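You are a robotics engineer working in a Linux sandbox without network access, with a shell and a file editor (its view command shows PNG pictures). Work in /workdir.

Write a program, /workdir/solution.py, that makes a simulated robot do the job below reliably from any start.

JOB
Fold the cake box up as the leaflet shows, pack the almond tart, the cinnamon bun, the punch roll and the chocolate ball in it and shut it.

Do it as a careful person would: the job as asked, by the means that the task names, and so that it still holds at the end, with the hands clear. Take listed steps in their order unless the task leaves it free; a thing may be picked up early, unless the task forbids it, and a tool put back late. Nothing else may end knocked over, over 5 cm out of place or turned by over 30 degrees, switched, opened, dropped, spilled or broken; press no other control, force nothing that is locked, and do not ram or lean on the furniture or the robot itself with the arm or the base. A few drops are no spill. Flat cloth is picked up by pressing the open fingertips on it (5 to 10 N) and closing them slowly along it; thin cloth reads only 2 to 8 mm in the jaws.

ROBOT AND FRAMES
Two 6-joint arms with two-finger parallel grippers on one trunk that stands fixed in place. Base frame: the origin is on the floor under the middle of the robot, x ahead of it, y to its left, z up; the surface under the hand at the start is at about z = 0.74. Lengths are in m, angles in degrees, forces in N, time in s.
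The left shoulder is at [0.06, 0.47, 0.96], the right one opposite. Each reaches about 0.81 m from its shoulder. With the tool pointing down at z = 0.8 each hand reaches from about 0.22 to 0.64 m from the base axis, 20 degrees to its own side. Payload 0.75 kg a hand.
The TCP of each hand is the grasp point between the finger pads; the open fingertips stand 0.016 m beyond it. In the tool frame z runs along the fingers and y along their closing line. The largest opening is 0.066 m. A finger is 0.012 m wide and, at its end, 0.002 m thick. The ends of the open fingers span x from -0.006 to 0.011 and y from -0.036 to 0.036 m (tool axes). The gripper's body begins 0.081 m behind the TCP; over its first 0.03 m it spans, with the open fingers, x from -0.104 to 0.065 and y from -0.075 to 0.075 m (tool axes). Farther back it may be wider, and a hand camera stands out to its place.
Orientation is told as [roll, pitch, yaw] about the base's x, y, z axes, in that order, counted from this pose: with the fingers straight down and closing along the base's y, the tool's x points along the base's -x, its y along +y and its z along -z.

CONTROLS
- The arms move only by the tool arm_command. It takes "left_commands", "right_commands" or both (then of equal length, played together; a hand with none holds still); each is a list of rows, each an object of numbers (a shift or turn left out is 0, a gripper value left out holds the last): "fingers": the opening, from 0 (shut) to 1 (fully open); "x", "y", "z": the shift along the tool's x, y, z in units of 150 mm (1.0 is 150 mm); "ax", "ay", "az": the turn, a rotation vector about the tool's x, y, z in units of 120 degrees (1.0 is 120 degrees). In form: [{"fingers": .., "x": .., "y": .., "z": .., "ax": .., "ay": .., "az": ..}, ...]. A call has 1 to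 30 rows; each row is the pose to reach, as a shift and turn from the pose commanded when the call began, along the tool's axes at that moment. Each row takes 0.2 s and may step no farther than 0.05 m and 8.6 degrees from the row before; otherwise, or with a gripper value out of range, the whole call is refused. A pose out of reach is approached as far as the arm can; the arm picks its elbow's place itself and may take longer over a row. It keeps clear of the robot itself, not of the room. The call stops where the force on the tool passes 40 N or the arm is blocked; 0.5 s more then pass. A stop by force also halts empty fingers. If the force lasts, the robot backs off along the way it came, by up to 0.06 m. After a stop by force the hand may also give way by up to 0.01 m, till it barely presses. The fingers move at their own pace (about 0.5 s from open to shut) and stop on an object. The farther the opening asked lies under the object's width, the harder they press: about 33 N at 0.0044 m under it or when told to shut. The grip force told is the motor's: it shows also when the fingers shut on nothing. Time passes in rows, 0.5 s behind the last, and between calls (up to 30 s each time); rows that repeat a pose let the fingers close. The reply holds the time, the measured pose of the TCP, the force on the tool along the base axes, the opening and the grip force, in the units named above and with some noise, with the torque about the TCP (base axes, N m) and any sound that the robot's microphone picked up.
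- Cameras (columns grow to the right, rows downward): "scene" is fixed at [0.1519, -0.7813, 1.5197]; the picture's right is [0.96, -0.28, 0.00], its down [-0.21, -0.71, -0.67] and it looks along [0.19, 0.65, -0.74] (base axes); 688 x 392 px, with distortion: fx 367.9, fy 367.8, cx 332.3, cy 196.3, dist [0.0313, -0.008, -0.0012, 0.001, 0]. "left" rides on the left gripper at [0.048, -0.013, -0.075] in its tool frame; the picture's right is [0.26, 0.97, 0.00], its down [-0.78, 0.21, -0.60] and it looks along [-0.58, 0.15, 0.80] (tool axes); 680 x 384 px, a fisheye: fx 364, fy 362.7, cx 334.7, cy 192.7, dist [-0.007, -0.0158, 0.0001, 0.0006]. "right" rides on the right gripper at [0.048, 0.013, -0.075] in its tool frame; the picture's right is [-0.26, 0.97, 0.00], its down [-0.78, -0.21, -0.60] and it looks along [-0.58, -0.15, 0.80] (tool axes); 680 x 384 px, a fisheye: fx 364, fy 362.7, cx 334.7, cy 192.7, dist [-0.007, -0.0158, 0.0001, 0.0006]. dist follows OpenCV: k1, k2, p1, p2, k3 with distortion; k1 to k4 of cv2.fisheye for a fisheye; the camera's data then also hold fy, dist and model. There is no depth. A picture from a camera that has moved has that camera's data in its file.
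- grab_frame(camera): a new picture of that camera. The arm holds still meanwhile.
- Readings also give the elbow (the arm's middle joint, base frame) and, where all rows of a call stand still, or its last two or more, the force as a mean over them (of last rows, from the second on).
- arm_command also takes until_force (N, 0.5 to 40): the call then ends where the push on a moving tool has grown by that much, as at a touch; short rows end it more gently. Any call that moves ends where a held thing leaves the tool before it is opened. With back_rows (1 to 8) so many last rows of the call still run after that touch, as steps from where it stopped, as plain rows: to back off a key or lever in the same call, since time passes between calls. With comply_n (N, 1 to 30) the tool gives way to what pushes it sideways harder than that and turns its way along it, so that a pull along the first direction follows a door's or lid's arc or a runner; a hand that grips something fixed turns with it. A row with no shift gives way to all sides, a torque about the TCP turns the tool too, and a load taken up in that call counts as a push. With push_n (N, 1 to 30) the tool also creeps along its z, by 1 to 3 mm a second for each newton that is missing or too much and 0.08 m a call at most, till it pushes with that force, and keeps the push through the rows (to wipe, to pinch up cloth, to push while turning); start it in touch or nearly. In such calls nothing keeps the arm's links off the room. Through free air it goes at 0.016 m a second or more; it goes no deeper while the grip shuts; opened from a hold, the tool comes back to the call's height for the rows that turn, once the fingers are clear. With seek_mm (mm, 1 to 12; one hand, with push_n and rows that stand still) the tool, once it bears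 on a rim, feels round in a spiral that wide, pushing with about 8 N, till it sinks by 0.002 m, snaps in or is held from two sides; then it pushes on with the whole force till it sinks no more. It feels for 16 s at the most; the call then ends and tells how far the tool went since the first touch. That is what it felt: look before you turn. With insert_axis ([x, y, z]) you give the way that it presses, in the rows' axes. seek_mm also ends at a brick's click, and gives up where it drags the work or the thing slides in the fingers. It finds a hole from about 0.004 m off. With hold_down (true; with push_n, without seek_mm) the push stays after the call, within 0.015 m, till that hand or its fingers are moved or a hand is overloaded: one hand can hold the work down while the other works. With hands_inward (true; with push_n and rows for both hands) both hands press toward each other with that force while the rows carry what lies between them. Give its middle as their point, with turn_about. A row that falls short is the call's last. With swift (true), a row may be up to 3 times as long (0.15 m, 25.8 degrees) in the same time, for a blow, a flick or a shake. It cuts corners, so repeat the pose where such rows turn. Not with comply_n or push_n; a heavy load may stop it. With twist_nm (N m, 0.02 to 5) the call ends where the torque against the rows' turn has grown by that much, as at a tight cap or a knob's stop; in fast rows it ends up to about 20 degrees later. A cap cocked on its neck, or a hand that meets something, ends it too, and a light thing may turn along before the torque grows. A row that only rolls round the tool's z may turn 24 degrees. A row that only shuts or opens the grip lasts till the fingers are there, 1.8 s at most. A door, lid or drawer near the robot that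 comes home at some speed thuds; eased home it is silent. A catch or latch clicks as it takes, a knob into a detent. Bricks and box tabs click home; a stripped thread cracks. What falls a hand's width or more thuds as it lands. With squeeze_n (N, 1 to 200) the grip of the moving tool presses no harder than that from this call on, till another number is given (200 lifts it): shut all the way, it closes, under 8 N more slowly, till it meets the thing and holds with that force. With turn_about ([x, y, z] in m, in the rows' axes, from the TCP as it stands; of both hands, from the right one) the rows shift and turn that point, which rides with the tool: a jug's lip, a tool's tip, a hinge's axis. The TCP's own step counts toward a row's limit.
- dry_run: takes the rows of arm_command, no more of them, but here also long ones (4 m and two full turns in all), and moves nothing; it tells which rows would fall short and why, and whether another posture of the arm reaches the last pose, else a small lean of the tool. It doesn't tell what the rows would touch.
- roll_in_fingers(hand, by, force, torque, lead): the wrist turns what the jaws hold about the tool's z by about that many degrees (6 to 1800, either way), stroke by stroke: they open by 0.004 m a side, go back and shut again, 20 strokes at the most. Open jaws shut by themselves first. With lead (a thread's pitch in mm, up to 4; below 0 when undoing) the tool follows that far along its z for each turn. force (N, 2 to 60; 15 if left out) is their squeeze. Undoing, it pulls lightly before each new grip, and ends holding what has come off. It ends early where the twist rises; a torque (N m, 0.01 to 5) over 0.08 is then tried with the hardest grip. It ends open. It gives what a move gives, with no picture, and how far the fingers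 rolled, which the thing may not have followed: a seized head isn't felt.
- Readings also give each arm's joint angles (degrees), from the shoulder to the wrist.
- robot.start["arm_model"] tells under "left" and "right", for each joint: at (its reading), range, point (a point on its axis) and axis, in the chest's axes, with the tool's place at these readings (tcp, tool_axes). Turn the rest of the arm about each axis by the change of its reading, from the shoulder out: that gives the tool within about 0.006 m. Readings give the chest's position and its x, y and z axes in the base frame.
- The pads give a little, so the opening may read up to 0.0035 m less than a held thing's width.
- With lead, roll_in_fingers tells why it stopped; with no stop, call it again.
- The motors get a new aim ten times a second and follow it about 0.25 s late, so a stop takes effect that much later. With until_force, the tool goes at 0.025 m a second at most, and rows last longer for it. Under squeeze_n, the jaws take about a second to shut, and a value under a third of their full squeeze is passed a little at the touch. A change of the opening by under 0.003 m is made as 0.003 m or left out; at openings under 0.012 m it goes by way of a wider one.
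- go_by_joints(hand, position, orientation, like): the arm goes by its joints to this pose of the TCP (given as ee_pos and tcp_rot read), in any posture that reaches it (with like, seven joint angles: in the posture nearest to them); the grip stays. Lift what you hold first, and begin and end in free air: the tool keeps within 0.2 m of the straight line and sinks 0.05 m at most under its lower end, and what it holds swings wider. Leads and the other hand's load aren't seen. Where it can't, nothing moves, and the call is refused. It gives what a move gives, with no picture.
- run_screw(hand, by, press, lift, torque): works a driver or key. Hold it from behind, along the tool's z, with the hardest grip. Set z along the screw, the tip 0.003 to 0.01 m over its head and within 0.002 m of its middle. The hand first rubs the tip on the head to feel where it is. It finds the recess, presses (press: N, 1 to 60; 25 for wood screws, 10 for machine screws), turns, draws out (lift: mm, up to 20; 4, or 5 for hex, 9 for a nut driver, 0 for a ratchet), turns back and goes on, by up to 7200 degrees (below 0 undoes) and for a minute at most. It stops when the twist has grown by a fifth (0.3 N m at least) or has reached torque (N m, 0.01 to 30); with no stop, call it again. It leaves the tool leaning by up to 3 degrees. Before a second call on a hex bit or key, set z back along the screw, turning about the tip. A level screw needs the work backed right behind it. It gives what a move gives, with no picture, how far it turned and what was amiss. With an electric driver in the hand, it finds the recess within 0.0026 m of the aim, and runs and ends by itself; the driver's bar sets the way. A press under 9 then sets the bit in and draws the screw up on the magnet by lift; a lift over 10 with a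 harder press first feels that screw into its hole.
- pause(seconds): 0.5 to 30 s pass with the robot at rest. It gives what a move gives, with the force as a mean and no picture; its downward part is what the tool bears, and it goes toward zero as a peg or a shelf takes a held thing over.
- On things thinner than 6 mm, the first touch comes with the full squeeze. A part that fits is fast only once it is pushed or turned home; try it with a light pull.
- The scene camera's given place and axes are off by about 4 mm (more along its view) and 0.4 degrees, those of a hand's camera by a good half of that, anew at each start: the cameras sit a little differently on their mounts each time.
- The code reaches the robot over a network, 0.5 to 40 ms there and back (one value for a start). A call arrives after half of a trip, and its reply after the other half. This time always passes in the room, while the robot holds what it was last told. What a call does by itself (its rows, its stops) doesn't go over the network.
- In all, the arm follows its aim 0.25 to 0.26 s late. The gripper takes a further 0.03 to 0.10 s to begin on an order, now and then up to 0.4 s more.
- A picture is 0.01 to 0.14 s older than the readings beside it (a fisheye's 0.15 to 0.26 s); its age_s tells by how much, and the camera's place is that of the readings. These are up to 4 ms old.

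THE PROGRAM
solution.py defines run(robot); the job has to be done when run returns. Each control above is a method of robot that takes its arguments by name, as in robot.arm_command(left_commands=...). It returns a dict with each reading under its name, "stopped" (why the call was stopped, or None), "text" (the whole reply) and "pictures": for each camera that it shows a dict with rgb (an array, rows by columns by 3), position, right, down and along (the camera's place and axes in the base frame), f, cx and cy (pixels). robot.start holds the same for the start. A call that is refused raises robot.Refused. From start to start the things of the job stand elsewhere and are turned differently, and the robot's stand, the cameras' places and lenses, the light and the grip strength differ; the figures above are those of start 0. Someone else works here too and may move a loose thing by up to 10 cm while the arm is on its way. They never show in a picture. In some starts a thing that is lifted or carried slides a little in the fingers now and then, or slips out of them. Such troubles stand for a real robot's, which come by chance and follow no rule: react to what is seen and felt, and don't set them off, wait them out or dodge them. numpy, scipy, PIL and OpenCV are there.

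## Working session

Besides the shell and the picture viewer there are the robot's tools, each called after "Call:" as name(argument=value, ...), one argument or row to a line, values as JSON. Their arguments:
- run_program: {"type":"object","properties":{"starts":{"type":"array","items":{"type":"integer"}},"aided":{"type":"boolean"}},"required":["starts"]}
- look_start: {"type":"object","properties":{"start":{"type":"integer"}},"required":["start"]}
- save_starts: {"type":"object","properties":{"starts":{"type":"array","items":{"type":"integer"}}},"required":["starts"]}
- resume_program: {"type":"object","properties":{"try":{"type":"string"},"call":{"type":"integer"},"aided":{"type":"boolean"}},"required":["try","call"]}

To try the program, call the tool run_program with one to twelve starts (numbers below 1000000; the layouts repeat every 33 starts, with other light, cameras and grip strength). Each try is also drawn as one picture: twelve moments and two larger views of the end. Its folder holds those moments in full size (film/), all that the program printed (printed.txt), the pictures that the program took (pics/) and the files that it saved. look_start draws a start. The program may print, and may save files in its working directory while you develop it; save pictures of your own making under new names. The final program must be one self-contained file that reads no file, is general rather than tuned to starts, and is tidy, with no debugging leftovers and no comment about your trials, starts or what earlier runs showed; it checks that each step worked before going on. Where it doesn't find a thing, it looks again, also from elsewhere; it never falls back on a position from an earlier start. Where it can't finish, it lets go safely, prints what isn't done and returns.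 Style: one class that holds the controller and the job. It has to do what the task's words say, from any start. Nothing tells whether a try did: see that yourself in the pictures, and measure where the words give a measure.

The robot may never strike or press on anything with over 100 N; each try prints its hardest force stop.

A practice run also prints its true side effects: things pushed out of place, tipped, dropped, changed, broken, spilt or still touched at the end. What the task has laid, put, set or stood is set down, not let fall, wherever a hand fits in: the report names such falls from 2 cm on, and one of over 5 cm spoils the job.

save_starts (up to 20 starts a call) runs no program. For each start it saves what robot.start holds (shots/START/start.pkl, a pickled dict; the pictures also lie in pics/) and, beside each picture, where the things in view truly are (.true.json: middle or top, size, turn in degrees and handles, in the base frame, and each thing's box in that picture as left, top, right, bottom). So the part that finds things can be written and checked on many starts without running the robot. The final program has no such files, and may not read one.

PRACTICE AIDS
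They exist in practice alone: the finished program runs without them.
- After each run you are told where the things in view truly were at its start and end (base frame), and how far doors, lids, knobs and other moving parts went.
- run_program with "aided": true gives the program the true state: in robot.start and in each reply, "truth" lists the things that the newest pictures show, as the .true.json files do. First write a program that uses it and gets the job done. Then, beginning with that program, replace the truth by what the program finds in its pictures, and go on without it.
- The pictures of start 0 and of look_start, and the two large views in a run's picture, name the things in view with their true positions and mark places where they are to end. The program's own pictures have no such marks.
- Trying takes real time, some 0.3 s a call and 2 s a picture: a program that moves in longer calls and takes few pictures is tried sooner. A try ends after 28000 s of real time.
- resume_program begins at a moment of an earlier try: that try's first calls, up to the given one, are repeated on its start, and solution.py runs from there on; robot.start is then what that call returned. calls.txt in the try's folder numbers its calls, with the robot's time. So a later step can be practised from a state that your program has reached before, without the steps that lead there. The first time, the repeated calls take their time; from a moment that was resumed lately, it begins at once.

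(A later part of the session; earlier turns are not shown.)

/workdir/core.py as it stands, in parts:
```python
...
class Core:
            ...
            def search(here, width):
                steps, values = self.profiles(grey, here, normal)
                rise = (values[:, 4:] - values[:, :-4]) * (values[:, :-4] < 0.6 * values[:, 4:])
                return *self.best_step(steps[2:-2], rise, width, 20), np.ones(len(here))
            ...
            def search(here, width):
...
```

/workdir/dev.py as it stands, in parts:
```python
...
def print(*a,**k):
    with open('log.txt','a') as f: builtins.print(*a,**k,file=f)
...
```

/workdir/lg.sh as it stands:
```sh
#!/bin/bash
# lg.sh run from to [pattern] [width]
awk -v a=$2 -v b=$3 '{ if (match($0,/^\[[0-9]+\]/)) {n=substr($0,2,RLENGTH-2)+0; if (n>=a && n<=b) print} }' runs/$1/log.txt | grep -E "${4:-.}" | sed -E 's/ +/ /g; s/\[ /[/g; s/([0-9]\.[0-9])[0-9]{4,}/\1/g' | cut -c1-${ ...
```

```bash
cd /workdir && cat > wings.py <<'E'
import sys,glob,re
for d in sorted(glob.glob(f'runs/{sys.argv[1]}_*')):
    cur=None;out=[]
    for l in open(d+'/log.txt'):
        m=re.match(r'\[\d+\] (wing.|side.|inner|flap) down',l)
        if m: cur=m.group(1)
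        m=re.match(r'\[(\d+)\] (bent|slack|lagged|flat)',l)
        if m and cur and cur.startswith(sys.argv[2]):
            a=re.search(re.escape(cur)+r' (-?\d+)',l.split('|')[-1]);a=a.group(1) if a else '?'
            out.append((f'| {cur[-1]}[{m.group(1)}] ' if m.group(2)=='bent' else '')+a)
    print(d[-7:],*out)
E
python3 wings.py 092 wing; python3 wings.py 093 wing; python3 wings.py 083 wing
```

```text
start35 | +[863] 134 113 72 72 | +[883] 135 136 76 76 | +[902] 134 147 172 172 | -[1023] 135 143 167 172
start36 | +[799] 135 145 167 172 | -[897] 134 145 167 172
start38 | +[736] 134 145 171 172 | -[853] 135 148 167 172
start42 | +[689] 134 145 172 172 | -[792] 135 122 139 154 | -[809] 136 135 151 172
start47 | +[718] 134 147 167 172 | -[817] 135 149 166 172
start53 | +[749] 135 146 169 172 | -[872] 135 147 169 172
start55 | +[644] 134 144 169 172 | -[765] 135 126 157 172
start56 | +[795] 136 149 160 168 | -[916] 135 139 171 172
start62 | +[682] 134 143 171 172 | -[799] 135 146 166 172
start63 | +[777] 135 156 172 172
start34 | +[720] 140 154 151 172 | -[845] 142 157 162 172
start37 | +[770] 140 154 86 86 | +[790] 141 154 88 90 | -[888] 141 158 158 171
start39 | +[721] 140 149 162 172 | -[844] 141 118 76 75 | -[864] 141 153 88 85
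start40 | +[760] 141 156 90 91 | +[777] 141 155 90 90 | +[794] 141 156 92 92 | -[890] 141 157 140 161
start41 | +[687] 141 156 92 91 | +[707] 141 153 90 85 | +[724] 141 154 91 91 | -[820] 142 158 158 172
start43 | +[838] 141 152 140 165 | +[855] 141 156 97 93 | -[951] 141 158 164 172
start44 | +[795] 140 154 165 172 | -[913] 142 120 92 84 | -[933] 141 155 166 172
start45 | +[773] 140 152 141 168 | -[879] 142 155 153 172
start46 | +[693] 140 154 92 91 | +[713] 141 155 92 92 | -[835] 140 150 144 165
start48 | +[722] 141 154 157 172 | -[872] 142 134 92 84 | -[892] 141 120 89 83 | -[911] 141 118 87 86 | -[928] 142 156 169 172
start68 | +[877] 141 157 164 172 | -[976] 141 156 161 172
start96 | +[810] 140 157 92 90 | +[830] 140 155 90 90 | -[927] 141 156 149 164
start10 | +[847] 135 149 169 172 | -[946] 135 149 168 172
start21 | +[821] 134 147 172 172 | -[942] 135 144 168 172
start22 | +[725] 134 146 172 172 | -[845] 136 150 167 172
start24 | +[738] 134 146 170 172 | -[857] 136 148 167 172
start25 | +[780] 134 148 171 172 | -[872] 135 149 167 172
start26 | +[719] 134 146 169 172 | -[839] 136 118 95 91 | -[856] 136 119 92 90 | -[873] 135 144 172 172
start27 | +[871] 134 144 172 172 | -[986] 136 112 92 91 | -[1003] 135 147 171 172
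start28 | +[779] 135 145 169 172 | -[900] 136 150 168 172
start29 | +[745] 134 144 172 172 | -[864] 136 149 164 172
start31
start32 | +[725] 134 112 70 70 | +[745] 134 143 172 172 | -[865] 135 146 167 172
```

```bash
cd /workdir && f() { ./lg.sh $1 $2 $3 "pinched|bent|slack|lagged|flat" 420 | sed -E 's/front 90 top [0-9]+ inner [0-9]+//; s/flap [0-9]+ side.*heel- [0-9]+//' | cut -c1-200; }; f 093_start40 759 768; f 093_start41 686 694; f 093_start48 871 880; f 093_start68 876 882; f 092_start62 681 686; f 083_start26 838 845
```

```text
[759] pinched: tips [88.8 233.5 30.6] [88. 233.5 30.8] op 0.8 g 29.6 F [-1. -2. 0.] | box [407.3 -130.4 179.7] 0  wing+ 76
[760] bent: tips [59.2 232.5 22. ] [58.6 232.5 21.4] op 0.8 g 28.6 F [5. 1. 7.] | box [403.4 -128.8 180.8] 0  wing+ 141
[761] slack: tips [59.1 233.4 13.9] [51.4 233.5 6.7] op 10.5 g 0.6 F [-9. -2. -2.] | box [403.4 -128.8 180.8] 0  wing+ 156
[762] lagged: tips [82.9 233.2 5.8] [46.9 234.6 4.4] op 36.1 g 0.4 F [-5. -1. -4.] | box [419.3 -128. 182.4] 0  wing+ 90
[763] flat 12: tips [82.1 233.5 4.6] [46.4 234.9 4. ] op 35.7 g 0.1 F [0. -0. 15.] | box [419.3 -128. 182.4] 0  wing+ 91
[686] pinched: tips [89.4 235.6 31.6] [88.4 235.6 31.8] op 1.1 g 27.7 F [-2. -0. 2.] | box [400.3 -129.8 181.1] 0  wing+ 75
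[687] bent: tips [57. 234.2 22.6] [56.4 234.2 21.9] op 0.9 g 28.5 F [4. 0. 9.] | box [399.3 -129.9 180.9] 0  wing+ 141
[688] slack: tips [57.5 236.9 14. ] [49.9 237. 7. ] op 10.3 g 0.2 F [-9. -2. -1.] | box [399.3 -129.9 180.9] 0 inner 91  wing+ 156
[689] lagged: tips [82.3 236.4 5.2] [45.7 237.7 3.8] op 36.7 g 2.0 F [-4. -1. -1.] | box [415.3 -128.7 182.4] 0  wing+ 92
[693] flat -3: tips [82.1 236.8 3.8] [45.8 238.1 3.5] op 36.3 g 0.5 F [1. -0. 4.] | box [417.3 -127.9 182.6] 0  wing+ 91
[871] pinched: tips [-83.1 234.7 32.6] [-83.9 234.7 32.4] op 0.9 g 23.2 F [0. -0. -0.] | box [394.4 -54.5 156.4] 0  wing+ 88 wing- 76
[872] bent: tips [-49.5 233.4 20.8] [-50. 233.4 21.5] op 0.9 g 22.8 F [1. 3. 8.] | box [398.4 -55.6 155.8] 0 inner 91  wing+ 86 wing- 142
[873] slack: tips [-56.6 236.1 7.8] [-63.9 235.6 14.5] op 9.9 g 2.4 F [-1. -3. -2.] | box [395.7 -54.8 152.7] 0  wing+ 86 wing- 134
[874] lagged: tips [-40.5 240.2 6.2] [-76.5 237. 6.9] op 36.1 g 1.4 F [0. 3. 3.] | box [388.5 -48. 151.6] 0  wing+ 86 wing- 92
[878] flat -1: tips [-42.1 241.2 4.1] [-77.9 239.1 4. ] op 35.9 g 0.3 F [1. 1. 2.] | box [380.1 -41.5 153.4] 0  wing+ 86 wing- 84
[876] pinched: tips [84.8 234.2 33.1] [83.7 234.2 33.3] op 1.1 g 24.9 F [-0. -5. 1.] | box [487. -30.8 137.7] 0  wing+ 76
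[877] bent: tips [51.2 235.3 22. ] [50.5 235.3 21.1] op 1.1 g 25.1 F [1. 4. 7.] | box [483.6 -27.1 138.4] 0 inner 92  wing+ 141
[878] slack: tips [50.8 237.2 13.3] [42.8 237.3 6. ] op 10.9 g 1.6 F [-2. -5. -2.] | box [482.9 -27.7 138.5] 0 inner 92  wing+ 157
[879] lagged: tips [63.3 236.1 6.9] [26.6 237.3 6.1] op 36.7 g 0.5 F [0. -4. 1.] | box [487.1 -32. 139.8] 0  wing+ 164
[880] flat 12: tips [62.7 235.8 5. ] [26. 237. 4.8] op 36.7 g 0.7 F [0. -0. 10.] | box [487.1 -32.2 140. ] 0  wing+ 172
[681] pinched: tips [92.1 238.1 32. ] [91.3 238.1 32.2] op 0.8 g 32.8 F [-0. 1. 0.] | box [412.1 -104.6 180.9] 0  wing+ 75
[682] bent: tips [61.7 238.5 24.3] [61.1 238.5 23.7] op 0.8 g 33.2 F [3. 1. 7.] | box [407.3 -104. 181.2] 0  wing+ 134
[683] slack: tips [63.8 239.3 17.1] [55.5 239.2 10.8] op 10.4 g 1.1 F [-8. -2. -1.] | box [407.3 -104. 181.2] 0  wing+ 143
[684] lagged: tips [63.9 239.6 5.3] [28.4 239.4 4.1] op 35.6 g 0.6 F [-5. -2. -1.] | box [408. -103.8 181.5] 0 inner 91  wing+ 171
[685] flat 12: tips [63.6 239.7 4.7] [27.7 239.4 4.1] op 35.9 g 2.4 F [0. -0. 15.] | box [408. -103.8 181.5] 0 inner 91  wing+ 172
[838] pinched: tips [-85.6 239.6 29.3] [-86.7 239.6 29. ] op 1.1 g 33.3 F [1. -1. 10.] | box [372.7 -45.8 158.2] 0  wing+ 88 wing- 73
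[839] bent: tips [-56.7 238.2 22.2] [-57.2 238.2 22.7] op 0.7 g 33.0 F [0. -2. 6.] | box [380.1 -46.9 157.7] 0  wing+ 88 wing- 136
[840] slack: tips [-66.2 241.7 9.8] [-74.3 241. 15.7] op 10.1 g 0.8 F [1. 1. -4.] | box [377.1 -42.6 154. ] 0  wing+ 88 wing- 118
[841] lagged: tips [-41.9 245.8 8.2] [-78.2 243.8 9. ] op 36.4 g 2.0 F [0. 3. 4.] | box [367.2 -36.7 155.9] 0  wing+ 88 wing- 95
[842] flat 12: tips [-42. 248. 4.7] [-78.4 247. 4.8] op 36.4 g 1.0 F [0. 3. 4.] | box [359.9 -32. 157.5] 0  wing+ 89 wing- 91
```

```bash
cd /workdir && ./lg.sh 093_start37 486 556 . 420 | sed -E 's/stopped in row.*tips/tips/; s/heel. -?[0-9]+//g; s/err \[[^]]*\]//' | cut -c1-260
```

```text
[488] see right 0.89 box [351.4 -231.3 181. ]  {'top': (32, 1), 'inner': (33, 65), 'heel+': (-9, -13)} [110.0, 108.0, 108.0, 88.0, 84.0, 182.0, 193.6]
[492] pinched: tips [-87.4 41.5 36.1] [-88.1 41.5 36. ] op 0.7 g 33.5 F [-0. 0. 3.] | box [351. -230. 180.7] 0 side+ 80 side- 83 ear+ 73 ear- 82  
[493] carried: tips [-87.1 41.5 36.2] [-87.8 41.5 36.1] op 0.7 g 33.3 F [5. 5. 4.] | box [338.8 -135. 180. ] 0 side+ 80 side- 83 ear+ 73 ear- 82  
[498] see right 0.97 box [337.3 -135.5 179.8]  {} 
[504] see left 0.89 box [338.3 -134.2 180. ]  {'top': (32, 1), 'inner': (35, 65)} 
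[508] pinched: tips [21.5 -156.4 31.9] [21.5 -155.8 32.2] op 0.7 g 33.1 F [2. -1. 2.] | box [339.6 -134. 179.8] 0 inner 66 side+ 80 side- 83 ear+ 73 ear- 82  
[509] raised: tips [20.9 -96.9 90.4] [20.9 -95.9 90.4] op 1.0 g 33.5 F [7. -15. 2.] | box [339.8 -134.1 180. ] 0 front 79 top -3 inner 17 side+ 78 side- 83 ear+ 87 ear- 88  
[515] see left 0.92 box [339.8 -133.6 179.8]  {'front': (33, 36), 'top': (22, -1), 'inner': (22, 42), 'ear+': (73, 76)} [139.2, 140.8, 70.8]
[518] sleeve 44 press 0: tips [30.4 -163.8 26.8] [30.5 -139.7 53.5] op 36.0 g 0.0 F [3. -6. 3.] | box [340.2 -134. 180. ] 0 front 36 inner 43 side+ 78 side- 83 ear+ 76 ear- 83  
[519] sleeve 60 press 0: tips [29.4 -129. 42.9] [29.3 -104.9 69.7] op 36.0 g 0.1 F [3. -6. 4.] | box [340.2 -134. 180. ] 0 front 60 inner 61 side+ 78 side- 83 ear+ 82 ear- 84  
[520] sleeve 66 press 0: tips [29. -99.6 45.1] [28.9 -77.5 69.5] op 32.9 g 0.0 F [4. -7. 3.] | box [340.2 -134. 180. ] 0 front 80 top 4 inner 68 side+ 78 side- 83 ear+ 87 ear- 88  
[521] sleeve 76 press 3: tips [29.3 -91.7 34.7] [28.9 -64.4 65.1] op 40.9 g 0.1 F [3. -5. 6.] | box [340.2 -133.9 180. ] 0 front 86 top 4 inner 77 side+ 78 side- 83 ear+ 96 ear- 89  
[525] sleeve 100 press 17: tips [28.7 -88.4 30.3] [28.8 -56.9 58.1] op 42.0 g 3.7 F [3. -7. 14.] | box [340.2 -133.9 180. ] 0 front 93 top 10 inner 79 side+ 82 side- 82 ear+ 107 ear- 109  
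[529] sleeve 125 press 18: tips [28. -86.4 39.4] [28.2 -56.6 56.3] op 34.3 g 1.3 F [3. -9. 23.] | box [340.2 -134. 180. ] 0 front 92 top 15 inner 78 side+ 83 side- 84 ear+ 107 ear- 109  
[533] sleeve 150 press 18: tips [28.6 -85.7 47.7] [28.7 -59.4 56. ] op 27.6 g 15.1 F [6. -14. 27.] | box [340.8 -134.1 180. ] 0 front 92 inner 97 side+ 84 side- 85 ear+ 104 ear- 106  
[537] sleeve 165 press 15: tips [28.7 -86.2 50.7] [28.8 -64.9 54.6] op 21.7 g 23.5 F [4. -12. 24.] | box [340.8 -134. 180. ] 0 front 91 top -6 inner 111 side+ 87 side- 87 ear+ 102 ear- 103  
[541] sleeve 178 press 15: tips [28.3 -86.5 44.3] [28.3 -76.4 44.6] op 10.1 g 5.1 F [-2. 0. 13.] | box [340.8 -133.9 180. ] 0 front 90 top 15 inner 138 side+ 89 side- 89 ear+ 90 ear- 90  
[542] shut: tips [28.2 -86.4 44.1] [28.3 -77.3 44.2] op 9.1 g 15.2 F [2. -5. 6.] | box [340.8 -133.9 180. ] 0 front 90 top 20 inner 138 side+ 89 side- 90 ear+ 90 ear- 90  
[543] shut: tips [28.1 -86.7 44.1] [28.1 -78.3 44.2] op 8.4 g 19.3 F [-5. 13. -9.] | box [340.8 -133.9 180. ] 0 front 90 top 24 inner 137 side+ 89 side- 90 ear+ 90 ear- 90  
[544] shut: tips [28. -86.8 46.3] [28.1 -78.8 46.4] op 8.0 g 18.7 F [-2. 3. -13.] | box [341.2 -134.1 180. ] 1 front 90 top 26 inner 136 side+ 89 side- 90 ear+ 90 ear- 90  
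[545] off: tips [44.4 -113. 121. ] [44.9 -47.2 121.8] op 65.8 g 0.0 F [1. 0. -4.] | box [341.2 -134. 180. ] 0 front 52 top 10 inner 81 side+ 88 side- 90 ear+ 87 ear- 88  
[552] see right 0.97 box [339.2 -134.1 180. ]  {'front': (90, 52), 'top': (90, 10), 'inner': (90, 81), 'side+': (88, 88), 'ear+': (90, 87), 'side-': (91, 90), 'ear-': (90, 88)} [276.0, 80.0, 124.8, 132.0, 84.8, 82.8]
```

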